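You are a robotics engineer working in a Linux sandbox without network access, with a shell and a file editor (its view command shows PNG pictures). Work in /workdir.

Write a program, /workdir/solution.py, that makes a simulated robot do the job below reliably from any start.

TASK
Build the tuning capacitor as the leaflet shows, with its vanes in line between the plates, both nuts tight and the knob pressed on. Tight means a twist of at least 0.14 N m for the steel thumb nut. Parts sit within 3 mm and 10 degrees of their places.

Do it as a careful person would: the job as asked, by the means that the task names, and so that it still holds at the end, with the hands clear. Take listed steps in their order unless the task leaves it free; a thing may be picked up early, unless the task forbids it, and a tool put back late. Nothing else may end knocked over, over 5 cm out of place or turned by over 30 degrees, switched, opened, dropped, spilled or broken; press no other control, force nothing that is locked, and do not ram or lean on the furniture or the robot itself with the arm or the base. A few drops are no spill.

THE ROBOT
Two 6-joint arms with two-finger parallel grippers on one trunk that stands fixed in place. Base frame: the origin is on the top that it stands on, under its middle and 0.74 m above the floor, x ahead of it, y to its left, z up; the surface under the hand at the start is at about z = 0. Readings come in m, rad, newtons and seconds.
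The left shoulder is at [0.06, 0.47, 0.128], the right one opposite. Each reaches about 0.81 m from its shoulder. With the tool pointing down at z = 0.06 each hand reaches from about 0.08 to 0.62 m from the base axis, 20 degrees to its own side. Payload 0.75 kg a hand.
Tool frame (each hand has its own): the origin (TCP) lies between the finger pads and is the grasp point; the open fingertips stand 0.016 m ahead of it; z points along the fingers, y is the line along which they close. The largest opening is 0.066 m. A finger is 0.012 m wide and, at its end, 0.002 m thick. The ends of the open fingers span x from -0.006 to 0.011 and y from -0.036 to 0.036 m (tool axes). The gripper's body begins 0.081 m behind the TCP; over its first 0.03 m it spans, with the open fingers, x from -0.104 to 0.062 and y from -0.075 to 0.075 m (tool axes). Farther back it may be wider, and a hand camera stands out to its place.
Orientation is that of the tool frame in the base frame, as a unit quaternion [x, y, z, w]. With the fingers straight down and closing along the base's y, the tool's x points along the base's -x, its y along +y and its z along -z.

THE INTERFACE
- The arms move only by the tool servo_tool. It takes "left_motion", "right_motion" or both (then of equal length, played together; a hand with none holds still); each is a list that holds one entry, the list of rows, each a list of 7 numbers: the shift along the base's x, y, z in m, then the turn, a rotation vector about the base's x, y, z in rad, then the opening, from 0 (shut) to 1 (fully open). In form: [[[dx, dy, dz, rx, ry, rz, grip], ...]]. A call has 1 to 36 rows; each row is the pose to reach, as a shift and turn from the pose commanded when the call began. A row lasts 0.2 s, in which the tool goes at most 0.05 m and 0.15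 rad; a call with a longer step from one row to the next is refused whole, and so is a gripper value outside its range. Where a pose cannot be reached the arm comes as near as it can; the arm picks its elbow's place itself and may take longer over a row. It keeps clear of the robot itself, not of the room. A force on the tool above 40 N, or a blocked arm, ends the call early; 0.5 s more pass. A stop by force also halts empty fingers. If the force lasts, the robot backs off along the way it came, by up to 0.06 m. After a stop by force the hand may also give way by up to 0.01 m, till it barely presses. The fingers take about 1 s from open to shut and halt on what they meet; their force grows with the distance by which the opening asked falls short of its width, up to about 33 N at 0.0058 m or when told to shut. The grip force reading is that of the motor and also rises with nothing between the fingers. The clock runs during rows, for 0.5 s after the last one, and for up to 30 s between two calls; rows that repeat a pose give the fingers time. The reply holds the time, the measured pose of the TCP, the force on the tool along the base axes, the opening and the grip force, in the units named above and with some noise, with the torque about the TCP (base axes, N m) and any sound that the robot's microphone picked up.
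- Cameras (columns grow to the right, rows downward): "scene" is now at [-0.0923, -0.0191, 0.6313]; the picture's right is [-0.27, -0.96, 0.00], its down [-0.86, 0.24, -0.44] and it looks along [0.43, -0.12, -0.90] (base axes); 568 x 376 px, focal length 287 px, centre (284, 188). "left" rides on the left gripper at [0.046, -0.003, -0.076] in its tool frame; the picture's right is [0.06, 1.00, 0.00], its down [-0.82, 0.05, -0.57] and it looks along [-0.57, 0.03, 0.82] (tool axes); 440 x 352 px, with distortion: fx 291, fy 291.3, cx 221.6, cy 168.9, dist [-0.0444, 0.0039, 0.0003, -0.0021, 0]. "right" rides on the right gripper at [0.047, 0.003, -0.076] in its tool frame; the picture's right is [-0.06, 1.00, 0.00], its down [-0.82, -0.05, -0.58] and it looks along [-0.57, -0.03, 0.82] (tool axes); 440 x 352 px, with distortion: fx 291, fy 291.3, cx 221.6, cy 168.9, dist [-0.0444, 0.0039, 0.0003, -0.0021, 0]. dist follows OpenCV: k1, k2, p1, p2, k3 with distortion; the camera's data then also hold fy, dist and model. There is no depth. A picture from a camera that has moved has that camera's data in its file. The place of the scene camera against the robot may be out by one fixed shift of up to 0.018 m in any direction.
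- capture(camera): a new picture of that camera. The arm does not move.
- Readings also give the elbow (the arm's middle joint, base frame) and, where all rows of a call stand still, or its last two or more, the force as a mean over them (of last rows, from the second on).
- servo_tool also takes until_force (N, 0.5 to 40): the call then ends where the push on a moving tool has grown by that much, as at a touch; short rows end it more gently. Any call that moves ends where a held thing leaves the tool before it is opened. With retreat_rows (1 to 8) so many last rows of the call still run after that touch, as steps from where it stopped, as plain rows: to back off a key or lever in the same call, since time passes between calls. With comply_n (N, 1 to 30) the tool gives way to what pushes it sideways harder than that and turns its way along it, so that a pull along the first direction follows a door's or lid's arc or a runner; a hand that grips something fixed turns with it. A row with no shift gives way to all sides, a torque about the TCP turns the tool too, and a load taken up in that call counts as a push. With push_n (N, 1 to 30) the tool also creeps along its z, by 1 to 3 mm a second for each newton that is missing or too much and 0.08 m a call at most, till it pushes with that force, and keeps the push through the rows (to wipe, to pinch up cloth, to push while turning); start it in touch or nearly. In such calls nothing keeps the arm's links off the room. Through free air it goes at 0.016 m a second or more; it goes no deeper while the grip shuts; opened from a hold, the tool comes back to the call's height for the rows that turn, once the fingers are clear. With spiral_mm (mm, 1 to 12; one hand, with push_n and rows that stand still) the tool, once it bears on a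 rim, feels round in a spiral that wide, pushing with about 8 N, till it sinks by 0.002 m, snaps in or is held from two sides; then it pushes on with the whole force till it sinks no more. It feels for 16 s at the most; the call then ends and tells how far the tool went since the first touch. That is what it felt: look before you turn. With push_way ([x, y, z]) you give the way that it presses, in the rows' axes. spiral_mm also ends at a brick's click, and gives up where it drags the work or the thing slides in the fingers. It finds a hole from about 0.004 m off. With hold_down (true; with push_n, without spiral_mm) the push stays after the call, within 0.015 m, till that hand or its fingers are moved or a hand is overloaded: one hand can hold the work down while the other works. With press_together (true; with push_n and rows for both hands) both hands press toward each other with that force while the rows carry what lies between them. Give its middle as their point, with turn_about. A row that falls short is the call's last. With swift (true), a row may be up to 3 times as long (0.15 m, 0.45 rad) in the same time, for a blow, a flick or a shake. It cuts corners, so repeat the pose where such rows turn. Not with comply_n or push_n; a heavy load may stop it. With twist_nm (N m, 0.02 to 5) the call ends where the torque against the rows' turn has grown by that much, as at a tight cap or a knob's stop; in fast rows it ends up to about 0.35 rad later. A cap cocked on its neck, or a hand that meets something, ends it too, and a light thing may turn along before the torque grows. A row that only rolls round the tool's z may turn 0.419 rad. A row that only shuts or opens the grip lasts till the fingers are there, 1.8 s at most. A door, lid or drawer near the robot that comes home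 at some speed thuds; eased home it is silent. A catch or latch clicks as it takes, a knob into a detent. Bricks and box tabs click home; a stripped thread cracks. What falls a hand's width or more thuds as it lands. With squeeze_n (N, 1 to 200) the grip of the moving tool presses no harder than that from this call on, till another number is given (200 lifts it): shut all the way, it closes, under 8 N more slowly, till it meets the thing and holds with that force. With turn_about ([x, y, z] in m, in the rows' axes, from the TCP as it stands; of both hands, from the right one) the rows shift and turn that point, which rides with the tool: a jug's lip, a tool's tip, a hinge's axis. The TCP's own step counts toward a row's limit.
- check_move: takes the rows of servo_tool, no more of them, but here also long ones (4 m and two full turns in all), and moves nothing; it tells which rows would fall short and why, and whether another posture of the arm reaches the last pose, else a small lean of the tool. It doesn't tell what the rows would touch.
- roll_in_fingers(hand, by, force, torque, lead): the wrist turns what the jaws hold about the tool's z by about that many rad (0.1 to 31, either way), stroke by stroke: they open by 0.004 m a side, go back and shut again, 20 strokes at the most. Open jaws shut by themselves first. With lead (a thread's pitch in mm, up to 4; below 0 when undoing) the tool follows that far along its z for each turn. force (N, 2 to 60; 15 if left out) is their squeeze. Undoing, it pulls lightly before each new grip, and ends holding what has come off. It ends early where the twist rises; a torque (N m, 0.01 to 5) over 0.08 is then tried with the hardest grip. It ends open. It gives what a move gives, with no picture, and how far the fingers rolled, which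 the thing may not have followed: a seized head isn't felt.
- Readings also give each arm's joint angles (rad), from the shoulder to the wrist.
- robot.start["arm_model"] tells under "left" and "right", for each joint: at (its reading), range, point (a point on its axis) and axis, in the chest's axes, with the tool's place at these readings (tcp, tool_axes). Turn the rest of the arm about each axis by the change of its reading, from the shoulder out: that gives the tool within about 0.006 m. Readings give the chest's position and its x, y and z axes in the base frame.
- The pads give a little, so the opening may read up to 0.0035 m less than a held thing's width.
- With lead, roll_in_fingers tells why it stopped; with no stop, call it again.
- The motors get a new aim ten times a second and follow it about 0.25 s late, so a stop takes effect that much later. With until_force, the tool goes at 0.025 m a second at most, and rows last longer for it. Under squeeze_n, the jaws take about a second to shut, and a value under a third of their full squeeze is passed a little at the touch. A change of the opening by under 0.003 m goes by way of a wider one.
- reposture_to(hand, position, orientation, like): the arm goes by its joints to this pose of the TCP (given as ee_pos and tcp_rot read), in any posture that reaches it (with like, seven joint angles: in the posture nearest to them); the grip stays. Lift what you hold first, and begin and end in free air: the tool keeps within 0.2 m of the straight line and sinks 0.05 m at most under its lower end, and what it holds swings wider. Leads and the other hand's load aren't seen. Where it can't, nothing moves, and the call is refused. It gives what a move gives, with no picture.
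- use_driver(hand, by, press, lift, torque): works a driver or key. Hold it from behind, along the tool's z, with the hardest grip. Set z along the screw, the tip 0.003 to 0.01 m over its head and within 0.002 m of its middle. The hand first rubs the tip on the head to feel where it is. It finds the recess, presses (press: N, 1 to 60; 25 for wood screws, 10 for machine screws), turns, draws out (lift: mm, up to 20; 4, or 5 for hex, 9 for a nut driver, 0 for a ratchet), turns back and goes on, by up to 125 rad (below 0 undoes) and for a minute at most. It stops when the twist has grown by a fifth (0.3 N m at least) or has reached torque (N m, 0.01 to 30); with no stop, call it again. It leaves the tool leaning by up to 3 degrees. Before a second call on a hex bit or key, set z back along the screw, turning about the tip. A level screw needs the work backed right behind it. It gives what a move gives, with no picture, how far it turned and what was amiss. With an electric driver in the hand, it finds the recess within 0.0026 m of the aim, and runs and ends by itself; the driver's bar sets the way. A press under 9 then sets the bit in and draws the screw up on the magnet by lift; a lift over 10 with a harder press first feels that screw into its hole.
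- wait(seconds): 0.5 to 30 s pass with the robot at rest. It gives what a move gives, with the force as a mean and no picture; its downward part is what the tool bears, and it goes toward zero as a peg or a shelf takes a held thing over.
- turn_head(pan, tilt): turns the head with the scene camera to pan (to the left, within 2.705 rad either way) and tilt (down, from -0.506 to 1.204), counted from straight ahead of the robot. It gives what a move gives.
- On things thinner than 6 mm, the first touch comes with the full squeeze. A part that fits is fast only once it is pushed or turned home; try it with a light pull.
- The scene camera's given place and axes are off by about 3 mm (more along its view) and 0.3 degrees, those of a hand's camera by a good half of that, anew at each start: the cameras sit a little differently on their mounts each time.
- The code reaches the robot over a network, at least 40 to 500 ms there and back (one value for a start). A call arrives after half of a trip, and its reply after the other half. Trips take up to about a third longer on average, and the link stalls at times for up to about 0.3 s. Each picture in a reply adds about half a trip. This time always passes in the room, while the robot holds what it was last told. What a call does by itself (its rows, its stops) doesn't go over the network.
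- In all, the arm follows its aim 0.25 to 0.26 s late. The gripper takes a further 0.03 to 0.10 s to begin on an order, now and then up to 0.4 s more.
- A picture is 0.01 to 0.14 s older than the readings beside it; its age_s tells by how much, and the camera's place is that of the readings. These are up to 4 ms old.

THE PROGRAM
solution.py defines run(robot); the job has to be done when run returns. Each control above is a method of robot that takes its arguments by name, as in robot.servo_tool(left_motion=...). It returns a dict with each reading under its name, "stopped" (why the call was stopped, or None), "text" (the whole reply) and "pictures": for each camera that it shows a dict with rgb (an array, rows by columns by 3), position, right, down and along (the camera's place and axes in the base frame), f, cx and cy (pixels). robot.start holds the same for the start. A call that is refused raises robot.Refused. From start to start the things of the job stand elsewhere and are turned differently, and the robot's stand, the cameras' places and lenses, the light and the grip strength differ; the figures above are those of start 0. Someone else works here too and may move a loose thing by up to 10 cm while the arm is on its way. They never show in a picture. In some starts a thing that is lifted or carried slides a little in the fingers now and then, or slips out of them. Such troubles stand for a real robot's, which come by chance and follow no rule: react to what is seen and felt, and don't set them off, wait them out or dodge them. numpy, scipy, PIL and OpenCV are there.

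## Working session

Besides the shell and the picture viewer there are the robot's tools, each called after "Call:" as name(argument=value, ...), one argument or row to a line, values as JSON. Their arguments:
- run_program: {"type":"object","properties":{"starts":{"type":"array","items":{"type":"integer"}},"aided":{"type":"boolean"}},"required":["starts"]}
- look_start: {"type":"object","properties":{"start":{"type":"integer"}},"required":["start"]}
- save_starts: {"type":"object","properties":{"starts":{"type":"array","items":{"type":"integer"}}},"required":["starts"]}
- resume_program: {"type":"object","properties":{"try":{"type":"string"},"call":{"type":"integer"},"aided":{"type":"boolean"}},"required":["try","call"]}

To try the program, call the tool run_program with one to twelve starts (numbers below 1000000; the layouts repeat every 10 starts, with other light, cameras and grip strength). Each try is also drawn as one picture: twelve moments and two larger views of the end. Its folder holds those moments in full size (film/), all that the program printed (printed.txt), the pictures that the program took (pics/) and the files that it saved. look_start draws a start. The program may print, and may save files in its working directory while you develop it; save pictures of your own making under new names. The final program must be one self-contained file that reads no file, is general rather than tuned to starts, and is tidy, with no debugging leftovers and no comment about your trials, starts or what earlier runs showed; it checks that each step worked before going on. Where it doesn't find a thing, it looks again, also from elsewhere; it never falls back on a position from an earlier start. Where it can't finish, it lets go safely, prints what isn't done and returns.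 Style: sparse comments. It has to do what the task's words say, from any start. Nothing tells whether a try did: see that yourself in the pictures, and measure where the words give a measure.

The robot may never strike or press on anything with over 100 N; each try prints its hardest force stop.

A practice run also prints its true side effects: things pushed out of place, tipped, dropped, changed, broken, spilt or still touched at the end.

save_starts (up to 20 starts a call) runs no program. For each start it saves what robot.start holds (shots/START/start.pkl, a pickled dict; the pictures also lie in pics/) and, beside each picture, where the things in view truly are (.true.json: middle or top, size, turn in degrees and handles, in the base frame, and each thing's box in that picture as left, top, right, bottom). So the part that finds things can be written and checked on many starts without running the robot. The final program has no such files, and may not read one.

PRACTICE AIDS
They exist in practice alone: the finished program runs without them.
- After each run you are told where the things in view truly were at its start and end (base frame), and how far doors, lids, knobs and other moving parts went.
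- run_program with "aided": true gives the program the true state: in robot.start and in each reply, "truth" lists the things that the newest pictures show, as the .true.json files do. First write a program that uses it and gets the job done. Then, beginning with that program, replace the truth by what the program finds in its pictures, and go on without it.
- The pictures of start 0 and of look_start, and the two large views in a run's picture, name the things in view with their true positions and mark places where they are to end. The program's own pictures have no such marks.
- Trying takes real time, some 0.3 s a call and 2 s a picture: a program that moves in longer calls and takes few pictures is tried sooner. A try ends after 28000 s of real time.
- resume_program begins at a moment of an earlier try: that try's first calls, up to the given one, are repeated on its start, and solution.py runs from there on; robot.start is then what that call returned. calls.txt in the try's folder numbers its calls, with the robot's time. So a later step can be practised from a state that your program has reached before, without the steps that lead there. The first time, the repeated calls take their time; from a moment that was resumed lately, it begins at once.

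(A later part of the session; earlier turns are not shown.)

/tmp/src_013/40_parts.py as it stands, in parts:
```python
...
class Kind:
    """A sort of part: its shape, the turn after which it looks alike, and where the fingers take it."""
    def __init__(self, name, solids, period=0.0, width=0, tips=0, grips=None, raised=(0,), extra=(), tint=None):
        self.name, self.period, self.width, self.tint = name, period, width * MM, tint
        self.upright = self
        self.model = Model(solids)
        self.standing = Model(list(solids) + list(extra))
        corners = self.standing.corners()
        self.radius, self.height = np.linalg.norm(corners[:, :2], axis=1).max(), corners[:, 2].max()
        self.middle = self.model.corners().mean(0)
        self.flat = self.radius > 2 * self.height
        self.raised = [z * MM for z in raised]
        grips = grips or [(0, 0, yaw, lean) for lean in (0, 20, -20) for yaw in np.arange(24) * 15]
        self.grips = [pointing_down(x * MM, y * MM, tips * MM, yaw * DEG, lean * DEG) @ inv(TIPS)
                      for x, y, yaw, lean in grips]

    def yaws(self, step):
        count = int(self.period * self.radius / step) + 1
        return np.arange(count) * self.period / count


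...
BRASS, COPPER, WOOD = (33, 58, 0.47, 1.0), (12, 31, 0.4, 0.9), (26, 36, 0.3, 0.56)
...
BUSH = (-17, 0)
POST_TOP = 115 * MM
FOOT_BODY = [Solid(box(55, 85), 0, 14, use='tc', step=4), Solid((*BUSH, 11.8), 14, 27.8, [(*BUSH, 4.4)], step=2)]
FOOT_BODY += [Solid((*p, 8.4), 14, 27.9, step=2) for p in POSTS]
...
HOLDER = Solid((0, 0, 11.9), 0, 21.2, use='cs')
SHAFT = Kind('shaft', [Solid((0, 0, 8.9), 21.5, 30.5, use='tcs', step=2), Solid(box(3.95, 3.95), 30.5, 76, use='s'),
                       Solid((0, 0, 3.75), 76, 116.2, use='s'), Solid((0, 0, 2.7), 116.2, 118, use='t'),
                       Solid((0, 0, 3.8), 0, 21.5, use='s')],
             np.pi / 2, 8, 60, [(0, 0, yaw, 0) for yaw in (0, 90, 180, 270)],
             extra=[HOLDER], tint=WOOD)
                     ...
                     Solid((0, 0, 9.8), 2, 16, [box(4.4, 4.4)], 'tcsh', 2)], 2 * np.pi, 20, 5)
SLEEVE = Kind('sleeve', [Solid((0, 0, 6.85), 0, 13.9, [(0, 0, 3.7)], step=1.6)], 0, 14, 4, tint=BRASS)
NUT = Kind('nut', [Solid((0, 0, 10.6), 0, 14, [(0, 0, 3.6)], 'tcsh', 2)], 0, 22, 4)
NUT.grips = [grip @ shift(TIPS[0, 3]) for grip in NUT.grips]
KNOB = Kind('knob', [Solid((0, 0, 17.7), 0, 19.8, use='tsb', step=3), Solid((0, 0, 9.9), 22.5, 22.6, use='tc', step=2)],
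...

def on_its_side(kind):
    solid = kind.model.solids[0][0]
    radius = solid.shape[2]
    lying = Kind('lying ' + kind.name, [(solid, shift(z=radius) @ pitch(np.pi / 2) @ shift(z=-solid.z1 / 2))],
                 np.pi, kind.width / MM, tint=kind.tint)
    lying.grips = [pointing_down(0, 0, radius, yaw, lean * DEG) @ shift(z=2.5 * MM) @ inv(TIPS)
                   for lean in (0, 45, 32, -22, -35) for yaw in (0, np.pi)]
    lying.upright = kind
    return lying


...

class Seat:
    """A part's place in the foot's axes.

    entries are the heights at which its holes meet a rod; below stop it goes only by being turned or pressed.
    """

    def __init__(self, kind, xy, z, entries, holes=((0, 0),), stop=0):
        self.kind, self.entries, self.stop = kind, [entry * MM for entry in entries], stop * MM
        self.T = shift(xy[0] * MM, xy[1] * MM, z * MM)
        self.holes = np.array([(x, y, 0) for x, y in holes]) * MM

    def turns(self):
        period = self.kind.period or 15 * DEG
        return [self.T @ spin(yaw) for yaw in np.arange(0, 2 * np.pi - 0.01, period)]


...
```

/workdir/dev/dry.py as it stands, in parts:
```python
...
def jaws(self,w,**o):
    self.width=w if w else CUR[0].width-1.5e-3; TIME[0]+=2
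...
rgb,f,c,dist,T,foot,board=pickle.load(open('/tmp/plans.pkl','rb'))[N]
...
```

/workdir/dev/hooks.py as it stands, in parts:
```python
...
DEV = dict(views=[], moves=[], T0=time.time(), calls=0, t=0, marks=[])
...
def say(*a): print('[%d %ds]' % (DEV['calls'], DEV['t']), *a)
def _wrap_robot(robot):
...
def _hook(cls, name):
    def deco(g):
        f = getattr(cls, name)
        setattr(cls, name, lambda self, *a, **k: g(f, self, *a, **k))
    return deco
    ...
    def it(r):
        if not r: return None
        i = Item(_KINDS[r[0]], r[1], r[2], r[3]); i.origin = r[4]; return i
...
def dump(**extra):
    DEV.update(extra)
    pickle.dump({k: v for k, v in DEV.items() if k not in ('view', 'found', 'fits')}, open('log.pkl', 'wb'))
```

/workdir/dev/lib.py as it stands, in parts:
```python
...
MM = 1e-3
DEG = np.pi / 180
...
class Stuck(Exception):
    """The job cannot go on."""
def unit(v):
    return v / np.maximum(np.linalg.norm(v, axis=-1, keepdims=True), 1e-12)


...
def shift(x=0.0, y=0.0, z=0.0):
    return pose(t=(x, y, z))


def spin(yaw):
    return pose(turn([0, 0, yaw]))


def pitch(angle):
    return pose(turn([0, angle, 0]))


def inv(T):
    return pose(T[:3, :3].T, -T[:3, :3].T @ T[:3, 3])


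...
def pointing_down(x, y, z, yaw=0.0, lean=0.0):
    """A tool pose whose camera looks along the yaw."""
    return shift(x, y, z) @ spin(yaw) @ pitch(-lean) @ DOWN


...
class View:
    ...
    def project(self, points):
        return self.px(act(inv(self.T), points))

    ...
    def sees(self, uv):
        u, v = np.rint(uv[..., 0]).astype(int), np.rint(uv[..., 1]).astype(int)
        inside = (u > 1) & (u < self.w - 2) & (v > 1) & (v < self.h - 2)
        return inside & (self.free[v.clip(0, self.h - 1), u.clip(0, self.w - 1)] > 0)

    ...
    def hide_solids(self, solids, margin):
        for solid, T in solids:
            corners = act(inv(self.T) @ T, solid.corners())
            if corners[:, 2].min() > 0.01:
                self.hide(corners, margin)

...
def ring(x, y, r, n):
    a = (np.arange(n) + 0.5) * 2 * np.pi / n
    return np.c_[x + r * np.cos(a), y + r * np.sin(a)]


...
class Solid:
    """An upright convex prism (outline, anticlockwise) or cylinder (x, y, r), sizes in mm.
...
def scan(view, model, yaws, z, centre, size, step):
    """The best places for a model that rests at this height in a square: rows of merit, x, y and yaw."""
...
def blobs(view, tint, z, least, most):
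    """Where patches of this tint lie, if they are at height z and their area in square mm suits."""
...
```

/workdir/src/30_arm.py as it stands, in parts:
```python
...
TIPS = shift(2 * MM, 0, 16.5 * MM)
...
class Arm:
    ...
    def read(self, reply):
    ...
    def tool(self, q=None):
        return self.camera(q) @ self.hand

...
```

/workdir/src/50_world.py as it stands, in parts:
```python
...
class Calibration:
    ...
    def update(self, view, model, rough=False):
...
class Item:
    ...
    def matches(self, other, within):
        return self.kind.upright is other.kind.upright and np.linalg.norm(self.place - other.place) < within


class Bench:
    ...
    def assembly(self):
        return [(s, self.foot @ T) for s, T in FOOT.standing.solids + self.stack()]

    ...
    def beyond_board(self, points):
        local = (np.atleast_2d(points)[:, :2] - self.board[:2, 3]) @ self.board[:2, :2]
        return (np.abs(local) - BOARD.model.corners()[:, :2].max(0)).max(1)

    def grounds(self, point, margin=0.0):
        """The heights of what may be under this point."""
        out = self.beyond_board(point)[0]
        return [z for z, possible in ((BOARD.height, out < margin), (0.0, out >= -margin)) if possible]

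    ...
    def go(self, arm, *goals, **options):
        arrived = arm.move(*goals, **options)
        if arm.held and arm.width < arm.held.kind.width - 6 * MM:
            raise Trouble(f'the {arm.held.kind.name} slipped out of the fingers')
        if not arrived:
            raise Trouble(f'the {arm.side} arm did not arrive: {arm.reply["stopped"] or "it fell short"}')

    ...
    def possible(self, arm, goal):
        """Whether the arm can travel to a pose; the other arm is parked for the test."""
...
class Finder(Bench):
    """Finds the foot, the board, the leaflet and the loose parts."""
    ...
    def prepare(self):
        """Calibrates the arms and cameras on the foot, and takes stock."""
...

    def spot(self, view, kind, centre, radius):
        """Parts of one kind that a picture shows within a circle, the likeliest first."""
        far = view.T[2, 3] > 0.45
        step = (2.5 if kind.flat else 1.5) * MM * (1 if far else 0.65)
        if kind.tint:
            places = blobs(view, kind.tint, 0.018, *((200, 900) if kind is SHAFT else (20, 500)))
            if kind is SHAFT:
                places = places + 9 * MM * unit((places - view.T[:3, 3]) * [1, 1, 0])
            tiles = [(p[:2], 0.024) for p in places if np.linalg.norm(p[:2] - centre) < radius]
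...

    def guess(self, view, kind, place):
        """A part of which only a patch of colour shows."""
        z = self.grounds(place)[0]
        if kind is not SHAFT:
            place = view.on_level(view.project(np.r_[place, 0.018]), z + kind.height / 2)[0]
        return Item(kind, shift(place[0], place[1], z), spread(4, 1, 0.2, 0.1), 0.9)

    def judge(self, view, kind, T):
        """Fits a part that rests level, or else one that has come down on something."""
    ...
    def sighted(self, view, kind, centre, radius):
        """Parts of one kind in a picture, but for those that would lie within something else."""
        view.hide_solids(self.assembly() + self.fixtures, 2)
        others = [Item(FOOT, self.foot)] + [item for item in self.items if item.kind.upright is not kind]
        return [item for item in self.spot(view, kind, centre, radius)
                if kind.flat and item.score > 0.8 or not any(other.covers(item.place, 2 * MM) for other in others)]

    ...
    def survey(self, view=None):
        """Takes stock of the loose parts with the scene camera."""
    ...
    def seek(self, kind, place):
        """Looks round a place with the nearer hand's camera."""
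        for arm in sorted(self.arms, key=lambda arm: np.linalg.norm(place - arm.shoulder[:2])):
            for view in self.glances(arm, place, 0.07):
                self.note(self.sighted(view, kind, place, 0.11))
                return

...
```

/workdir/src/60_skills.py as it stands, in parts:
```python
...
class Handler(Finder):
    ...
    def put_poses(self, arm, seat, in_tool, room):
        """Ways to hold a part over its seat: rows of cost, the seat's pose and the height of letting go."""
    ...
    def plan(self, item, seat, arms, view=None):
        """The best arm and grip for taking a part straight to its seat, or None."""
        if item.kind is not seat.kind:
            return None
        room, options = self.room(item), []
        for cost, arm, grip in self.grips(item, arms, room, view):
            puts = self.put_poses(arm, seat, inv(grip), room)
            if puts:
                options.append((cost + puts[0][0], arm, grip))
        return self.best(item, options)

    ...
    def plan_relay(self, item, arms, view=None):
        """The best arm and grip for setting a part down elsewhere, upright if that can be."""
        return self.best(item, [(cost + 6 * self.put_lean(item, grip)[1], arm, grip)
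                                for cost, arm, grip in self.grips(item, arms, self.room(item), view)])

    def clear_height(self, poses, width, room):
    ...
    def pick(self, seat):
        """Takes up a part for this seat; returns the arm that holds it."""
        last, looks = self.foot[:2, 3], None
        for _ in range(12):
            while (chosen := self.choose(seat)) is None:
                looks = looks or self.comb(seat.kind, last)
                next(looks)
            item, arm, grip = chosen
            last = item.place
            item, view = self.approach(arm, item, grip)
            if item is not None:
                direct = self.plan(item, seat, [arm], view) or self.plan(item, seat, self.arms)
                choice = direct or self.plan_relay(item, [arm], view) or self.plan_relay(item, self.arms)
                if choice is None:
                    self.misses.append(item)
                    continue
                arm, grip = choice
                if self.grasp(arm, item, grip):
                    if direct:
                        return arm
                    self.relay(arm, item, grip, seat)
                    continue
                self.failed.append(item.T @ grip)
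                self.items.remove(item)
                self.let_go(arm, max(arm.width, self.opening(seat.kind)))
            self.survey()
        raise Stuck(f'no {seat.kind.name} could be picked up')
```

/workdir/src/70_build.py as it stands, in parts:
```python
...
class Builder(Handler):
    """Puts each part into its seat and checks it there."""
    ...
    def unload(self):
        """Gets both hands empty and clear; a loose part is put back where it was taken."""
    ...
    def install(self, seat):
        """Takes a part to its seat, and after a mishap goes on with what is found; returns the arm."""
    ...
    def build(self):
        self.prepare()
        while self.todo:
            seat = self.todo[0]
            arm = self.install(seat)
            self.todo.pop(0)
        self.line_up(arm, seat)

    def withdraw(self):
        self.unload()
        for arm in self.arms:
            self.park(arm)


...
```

```bash
cd /workdir && python3 - <<'E'
def sub(f,a,b):
    s=open(f).read(); assert a in s,(f,a); open(f,'w').write(s.replace(a,b,1))
P='/workdir/src/40_parts.py'; W='/workdir/src/50_world.py'; S='/workdir/src/60_skills.py'; B='/workdir/src/70_build.py'
s=open(P).read()
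a=s.index("def on_its_side"); b=s.index("class Seat")
s=s[:a]+'''def on_its_side(kind, solids, along, height, droop=0.0, tint=None):
    """A round part that has fallen over; its axes begin under the place where the fingers take it."""
    rest = shift(z=height * MM) @ pitch((90 + droop) * DEG) @ shift(z=-along * MM)
    lying = Kind('lying ' + kind.name, [(solid, rest) for solid in solids], np.pi * (1 + (droop > 0)), kind.width / MM,
                 tint=tint)
    lying.grips = [pointing_down(0, 0, height * MM, yaw, lean * DEG) @ shift(z=2.5 * MM) @ inv(TIPS)
                   for lean in (0, 45, 32, -22, -35) for yaw in (0, np.pi)]
    lying.upright, lying.rest = kind, rest
    return lying


LYING = {SLEEVE: on_its_side(SLEEVE, [SLEEVE_BODY], 6.95, 6.85, tint=BRASS),
         NUT: on_its_side(NUT, [NUT_BODY], 7, 10.6),
         SHAFT: on_its_side(SHAFT, [Solid((0, 0, 8.9), 21.5, 30.5, step=2), Solid((0, 0, 4.6), 30.5, 76, use='s'),
                                    Solid((0, 0, 3.75), 76, 117, use='ts'), Solid((0, 0, 3.8), 0, 21.5, use='bs')],
                            66, 6.8, 3.4)}


'''+s[b:]
s=s.replace("""SLEEVE = Kind('sleeve', [Solid((0, 0, 6.85), 0, 13.9, [(0, 0, 3.7)], step=1.6)], 0, 14, 4, tint=BRASS)
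NUT = Kind('nut', [Solid((0, 0, 10.6), 0, 14, [(0, 0, 3.6)], 'tcsh', 2)], 0, 22, 4)
""","""SLEEVE_BODY = Solid((0, 0, 6.85), 0, 13.9, [(0, 0, 3.7)], step=1.6)
SLEEVE = Kind('sleeve', [SLEEVE_BODY], 0, 14, 4, tint=BRASS)
NUT_BODY = Solid((0, 0, 10.6), 0, 14, [(0, 0, 3.6)], 'tcsh', 2)
NUT = Kind('nut', [NUT_BODY], 0, 22, 4)
""")
s=s.replace("        self.upright = self\n","        self.upright, self.rest = self, np.eye(4)\n").replace("POST_TOP = 115 * MM\n","")
open(P,'w').write(s)

s=open(W).read()
a=s.index("    def spot(self"); b=s.index("    def guess(self")
s=s[:a]+'''    def tiles(self, view, kind, centre, radius):
        """Middles and sizes of the squares in which to look for a part."""
        if kind.tint:
            places = blobs(view, kind.tint, 0.018, *((200, 900) if kind is SHAFT else (20, 500)))
            if kind is SHAFT:
                places = places + 9 * MM * unit((places - view.T[:3, 3]) * [1, 1, 0])
            return [(p[:2], 0.024) for p in places if np.linalg.norm(p[:2] - centre) < radius]
        count = int(2 * radius / 0.15) + 1
        size = 2 * radius / count
        offsets = (np.arange(count) + 0.5) * size - radius
        return [(centre + (x, y), size) for x in offsets for y in offsets]

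    def spot(self, view, kind, centre, radius):
        """Parts of one kind that a picture shows within a circle, the likeliest first."""
        far = view.T[2, 3] > 0.45
        found, margin = [], 0.2 if self.homes else 0.13
        for form in [kind] + ([LYING[kind]] if kind in LYING and not far else []):
            step = (2.5 if form.flat else 1.5) * MM * (1 if far else 0.65)
            for place, size in self.tiles(view, form, centre, radius):
                rim = np.c_[ring(*place, size / 3, 8), np.full(8, 0.015)]
                if self.beyond_board(rim).min() > margin or not view.sees(view.project(rim)).any():
                    continue
                if far and kind.tint:
                    found.append(self.guess(view, kind, place))
                    continue
                for ground in self.grounds(place, size / 2):
                    for z in ground + np.array(kind.raised[:1] if far else kind.raised):
                        for merit, x, y, yaw in scan(view, form.standing, form.yaws(1.6 * step), z, place, size, step):
                            if merit > 0.28 and ground in self.grounds(np.array([x, y]), 8 * MM):
                                found += [self.judge(view, form, shift(x, y, z) @ spin(yaw + other))
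                                          for other in np.arange(4 if form.period == np.pi else 1) * np.pi / 2]
        kept = []
        for item in sorted(found, key=lambda item: -item.score):
            if item.score > (0.85 if far else 0.5) and self.beyond_board(item.place)[0] < margin:
                if not any(item.matches(other, 0.65 * kind.width + 3 * MM) for other in kept):
                    kept.append(item)
        return kept

'''+s[b:]
s=s.replace("""        view.hide_solids(self.assembly() + self.fixtures, 2)
""","""        view.hide_solids(self.assembly() + [(s, T) for s, T in self.fixtures if kind is not SHAFT or s is not HOLDER], 2)
""")
open(W,'w').write(s)
sub(S,"""        if item.kind is not seat.kind:
            return None
""","""        if item.kind not in (seat.kind, LYING[SHAFT]):
            return None
""")
sub(S,"puts = self.put_poses(arm, seat, inv(grip), room)","puts = self.put_poses(arm, seat, inv(grip) @ item.kind.rest, room)")
sub(S,"""                    if direct:
                        return arm
""","""                    if direct:
                        held = arm.held
                        held.kind, held.T, held.origin = seat.kind, held.T @ held.kind.rest, item.T @ held.kind.rest
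                        return arm
""")
sub(S,"""        \"\"\"The best arm and grip for setting a part down elsewhere, upright if that can be.\"\"\"
""","""        \"\"\"The best arm and grip for setting a part down elsewhere, upright if that can be.\"\"\"
        if item.kind.upright is SHAFT:
            return None
""")
sub(B,"""            self.todo.pop(0)
""","""            self.todo.pop(0)
            self.items = [item for item in self.items if any(item.kind.upright is later.kind for later in self.todo)]
""")
E
cat > dev/drop.py <<'E'
INJ = dict(done=set(), rng=np.random.default_rng(int(abs(time.time() * 1e6)) % 2**31))
@_hook(Handler, 'grasp')
def _(f, self, arm, item, grip):
    r = f(self, arm, item, grip)
    key = DEV['step']
    if r and key in INJ['steps'] and key not in INJ['done']:
        INJ['done'].add(key); rng = INJ['rng']
        d = rng.normal(0, 1, 2) * INJ['aside']; T = shift(*d) @ arm.tool() @ spin(rng.normal() * INJ['aside'] * 8)
        if INJ['aside'] and self.possible(arm, T): self.go(arm, T)
        say('NOTE INJECT drop', item.kind.name, (arm.tool() @ arm.held.T)[:3, 3] * 1e3)
        arm.jaws(min(.066, arm.width + .02)); arm.jaws(0)
        self.go(arm, arm.tool())
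    return r
def pick_only(h, seat, step):
    DEV['tag'] = seat.kind.name; DEV['step'] = step; say('STEP', step, seat.kind.name)
    for _ in range(4):
        arm = h.arms[1]
        try: h.pick(seat); print('PICKED', seat.kind.name); h.unload(); return
        except Trouble as t: print(t); arm = next((o for o in h.arms if o.held), arm)
        last = arm.tool()[:2, 3]; h.unload(); h.survey(); h.seek(seat.kind, last)
def drive(robot, plan):
    robot = _wrap_robot(robot)
    h = Builder(robot)
    try:
        try: h.prepare(); plan(h); print('PLAN DONE')
        except Exception: traceback.print_exc(file=sys.stdout)
        h.withdraw(); h.survey()
    except Exception: traceback.print_exc(file=sys.stdout)
    finally: dump(); print('real', time.time() - DEV['T0'], 'cpu', time.process_time()); print('-' * 1500)
def install_next(h):
    h.install(h.todo[0]); h.todo.pop(0)
    h.items = [item for item in h.items if any(item.kind.upright is later.kind for later in h.todo)]
_seek = Finder.seek
def _limited(self, *a):
    DEV['seeks'] = DEV.get('seeks', {}); n = DEV['seeks'][DEV['step']] = DEV['seeks'].get(DEV['step'], 0) + 1
    if n > 4: raise Stuck('dev: too many seeks')
    return _seek(self, *a)
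Finder.seek = _limited
E
cat > dev/t_shaft.py <<'E'
def run(robot):
    INJ.update(steps={0}, aside=INJ['rng'].choice([0, .01, .03]))
    drive(robot, install_next)
E
for n in 4 1; do python3 dev/dry.py $n 2>&1 | grep -vE '^   put' | tail -42 | cut -c1-150; done
```

```text
shaft cpu 0.7 sim 48
   grasp left plate [ 88.08 145.39  19.  ] lean 5 q [ 1.44 -0.03  2.33  0.02  0.76 -0.14] clear 6.5
plate cpu 0.6 sim 60
   grasp right vane [  84.87 -301.24    9.  ] lean 0 q [ 1.42 -0.37  2.66  0.    0.84  0.64] clear 5.0
vane cpu 1.9 sim 58
   grasp right sleeve [ 336.1 -254.1    9. ] lean 0 q [ 0.67  0.18  2.05 -0.    0.91 -1.9 ] clear 4.0
sleeve cpu 2.8 sim 58
   grasp right sleeve [ 352.1 -340.1    9. ] lean 0 q [ 0.42  0.1   2.16 -0.    0.88 -0.69] clear 4.0
sleeve cpu 2.7 sim 54
   grasp left plate [167.95 145.01  19.  ] lean 5 q [ 1.17  0.03  2.25  0.05  0.78 -0.43] clear 6.5
plate cpu 0.7 sim 58
   grasp right vane [ 172.72 -301.21    9.  ] lean 0 q [ 0.98 -0.25  2.56  0.    0.83 -0.06] clear 5.0
vane cpu 3.9 sim 54
   grasp right sleeve [ -24.9 -123.1    0. ] lean 0 q [1.81 0.22 2.03 0.   0.9  1.3 ] clear 4.0
sleeve cpu 5.1 sim 49
   grasp right sleeve [ 182.1 -438.1    0. ] lean -20 q [ 0.48 -0.2   2.63 -0.15  1.04 -0.28] clear 2.1
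sleeve cpu 4.1 sim 53
   grasp left plate [247.8 144.5  19. ] lean 5 q [ 0.95  0.14  2.1   0.07  0.83 -0.67] clear 6.5
plate cpu 0.8 sim 55
   grasp right vane [ 260.5  -301.34    9.  ] lean 0 q [ 0.69 -0.06  2.37  0.    0.84  0.7 ] clear 5.0
vane cpu 2.2 sim 53
   grasp right sleeve [  35.1 -246.1    0. ] lean 0 q [ 1.67 -0.16  2.5   0.    0.81  0.99] clear 3.8
sleeve cpu 3.2 sim 48
   grasp right sleeve [ 391.1 -306.1    0. ] lean 0 q [ 0.46  0.25  1.98 -0.    0.91 -2.15] clear 4.0
sleeve cpu 2.6 sim 57
   grasp left plate [327.49 144.24  19.  ] lean 5 q [ 0.78  0.28  1.89  0.08  0.91 -0.84] clear 6.5
plate cpu 0.9 sim 50
   grasp right sleeve [  23.1 -303.1    0. ] lean 0 q [ 1.78 -0.33  2.68  0.    0.79  0.63] clear 4.0
sleeve cpu 5.4 sim 52
   grasp right lying sleeve [  44.1 -218.1    0. ] lean -22 q [ 1.31 -0.02  2.41  0.48  0.91  1.  ] clear 2.3
   set down [ 256.72 -212.7    30.23] [ 1.35  0.07  2.58 -1.58  0.75  2.48]
   grasp right sleeve [ 271.81 -208.65    9.  ] lean 0 q [ 0.89  0.15  2.09 -0.    0.9  -0.16] clear 4.0
sleeve cpu 6.0 sim 87
   grasp right end plate [325.51 -63.27  19.  ] lean 0 q [ 1.01  0.55  1.43 -0.    1.16 -0.56] clear 8.0
end plate cpu 0.5 sim 46
   grasp right nut [103.9   17.06   9.  ] lean 0 q [1.48 0.58 1.4  0.   1.17 1.22] clear 4.0
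nut cpu 2.5 sim 62
   grasp right nut [ 87.81 -39.77   9.  ] lean 0 q [ 1.51  0.4   1.7  -0.    1.04 -0.59] clear 4.0
nut cpu 3.1 sim 80
   grasp right knob [  89.99 -118.16    9.  ] lean 0 q [1.48 0.19 2.03 0.   0.92 0.44] clear 4.2
knob cpu 3.1 sim 43
DONE sim 1168.9000000000033 worst swing 0.0004354811904109107
shaft cpu 1.5 sim 48
   grasp left plate [ 98.03 144.03  19.  ] lean 5 q [ 1.41 -0.03  2.32  0.02  0.77 -0.18] clear 6.5
plate cpu 0.9 sim 60
   grasp right vane [  95.62 -302.54    9.  ] lean 0 q [ 1.36 -0.37  2.66  0.    0.85  0.57] clear 5.0
vane cpu 2.4 sim 58
   grasp right sleeve [ 365.49 -163.61    9.  ] lean 0 q [ 0.79  0.4   1.7  -0.    1.04 -1.98] clear 4.0
sleeve cpu 2.8 sim 58
   grasp right sleeve [ 108.49 -233.61    9.  ] lean 0 q [ 1.36 -0.12  2.44  0.    0.83  0.86] clear 4.0
sleeve cpu 2.6 sim 50
   grasp left plate [178.1  144.11  19.  ] lean 5 q [ 1.14  0.04  2.23  0.05  0.79 -0.47] clear 6.5
plate cpu 0.7 sim 58
   grasp right vane [ 183.33 -302.45    9.  ] lean 0 q [ 0.94 -0.23  2.55 -0.    0.83 -0.1 ] clear 5.0
vane cpu 2.0 sim 54
   grasp right sleeve [  75.49 -190.61    9.  ] lean 0 q [ 1.51 -0.01  2.31  0.    0.85  0.97] clear 4.0
sleeve cpu 3.4 sim 47
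   grasp right sleeve [ 310.49 -232.61    9.  ] lean 0 q [ 0.76  0.17  2.06 -0.    0.91 -0.69] clear 4.0
sleeve cpu 2.5 sim 53
   grasp left plate [258.05 143.95  19.  ] lean 5 q [ 0.93  0.15  2.08  0.07  0.84 -0.69] clear 6.5
plate cpu 0.8 sim 55
   grasp right vane [ 271.15 -302.47    9.  ] lean 0 q [ 0.67 -0.04  2.34  0.    0.84  0.67] clear 5.0
vane cpu 1.7 sim 53
   grasp right sleeve [ 126.49 -196.61    9.  ] lean 0 q [ 1.33 -0.01  2.3   0.    0.85  1.15] clear 4.0
sleeve cpu 2.5 sim 47
   grasp right sleeve [ 249.49 -384.61    0.  ] lean 0 q [ 0.43 -0.2   2.56 -0.    0.78 -0.57] clear 4.0
sleeve cpu 3.3 sim 51
   grasp left plate [338.09 143.91  19.  ] lean 5 q [ 0.77  0.3   1.86  0.08  0.93 -0.85] clear 6.5
plate cpu 0.9 sim 50
   grasp right sleeve [  44.49 -293.61    0.  ] lean 0 q [ 1.65 -0.33  2.65  0.    0.82  0.52] clear 3.3
sleeve cpu 3.7 sim 51
   grasp right lying sleeve [ 399.49 -326.61    0.  ] lean 0 q [0.4  0.25 1.97 0.   0.92 0.27] clear 4.4
   set down [ 283.56 -192.52   29.72] [ 0.89  0.2   2.02 -0.    0.92 -0.15]
   grasp right sleeve [ 282.56 -194.26    9.  ] lean 0 q [ 0.89  0.2   2.02 -0.    0.92 -0.15] clear 4.0
sleeve cpu 4.0 sim 82
   grasp right end plate [336.6  -64.37  19.  ] lean 0 q [ 0.99  0.56  1.41 -0.    1.17 -0.58] clear 8.0
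end plate cpu 0.8 sim 46
   grasp right nut [100.2    5.58   9.  ] lean 0 q [1.49 0.54 1.47 0.   1.14 0.96] clear 4.0
nut cpu 2.9 sim 60
   grasp right nut [ 99.96 -54.41   9.  ] lean 0 q [1.48 0.36 1.76 0.   1.02 2.26] clear 4.0
nut cpu 2.6 sim 75
   grasp right knob [ 100.45 -119.89    9.  ] lean 0 q [1.45 0.19 2.03 0.   0.92 0.41] clear 4.1
knob cpu 2.1 sim 43
DONE sim 1143.3000000000031 worst swing 0.0004323643323291687
```

```bash
cd /workdir; ls; ls dev src runs; wc -l src/*
```

```text
dev
pics
runs
shots
solution.py
src
start0
dev:
an1.py
an10.py
an11.py
an12.py
an13.py
an2.pkl
an2.py
an3.py
an4.py
an5.py
an6.py
an7.py
an8.py
an9.py
base0.py
build.py
drop.py
dry.py
events.py
exp1.py
exp2.py
exp3.py
exp4.py
exp5.py
exp6.py
exp7.py
exp_nut.py
full.py
geo1.py
geo2.pkl
geo2.py
geo3.py
geo4.py
heldcrops.py
heldseq.py
hooks.py
kin0.py
lib.py
mkres.py
mont.py
probe_body.py
show.py
t_shaft.py
tools.py
vis0.py

runs:
002_start1
003_start0
004_start0
004_start1
004_start3
004_start6
005_start0
005_start10
006_start0
006_start1
007_start0
007_start3
007_start6
007_start9
008_start0
008_start3
008_start6
009_start0
009_start1
009_start2
009_start3
009_start5
009_start6
009_start9
010_start0
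010_start1
010_start2
010_start3
010_start4
010_start5
010_start6
010_start7
010_start8
010_start9
011_start0
011_start1
011_start2
011_start3
011_start4
011_start5
011_start6
011_start7
011_start8
011_start9
012_start2
013_start20
013_start21
013_start22
013_start23
013_start24
013_start25
013_start26
013_start27
013_start28
013_start29
013_start30
013_start31
014_start24
015_start24
016_start29

src:
10_math.py
20_vision.py
30_arm.py
40_parts.py
50_world.py
60_skills.py
70_build.py
  102 src/10_math.py
  344 src/20_vision.py
  319 src/30_arm.py
  111 src/40_parts.py
  415 src/50_world.py
  313 src/60_skills.py
  287 src/70_build.py
 1891 total
```

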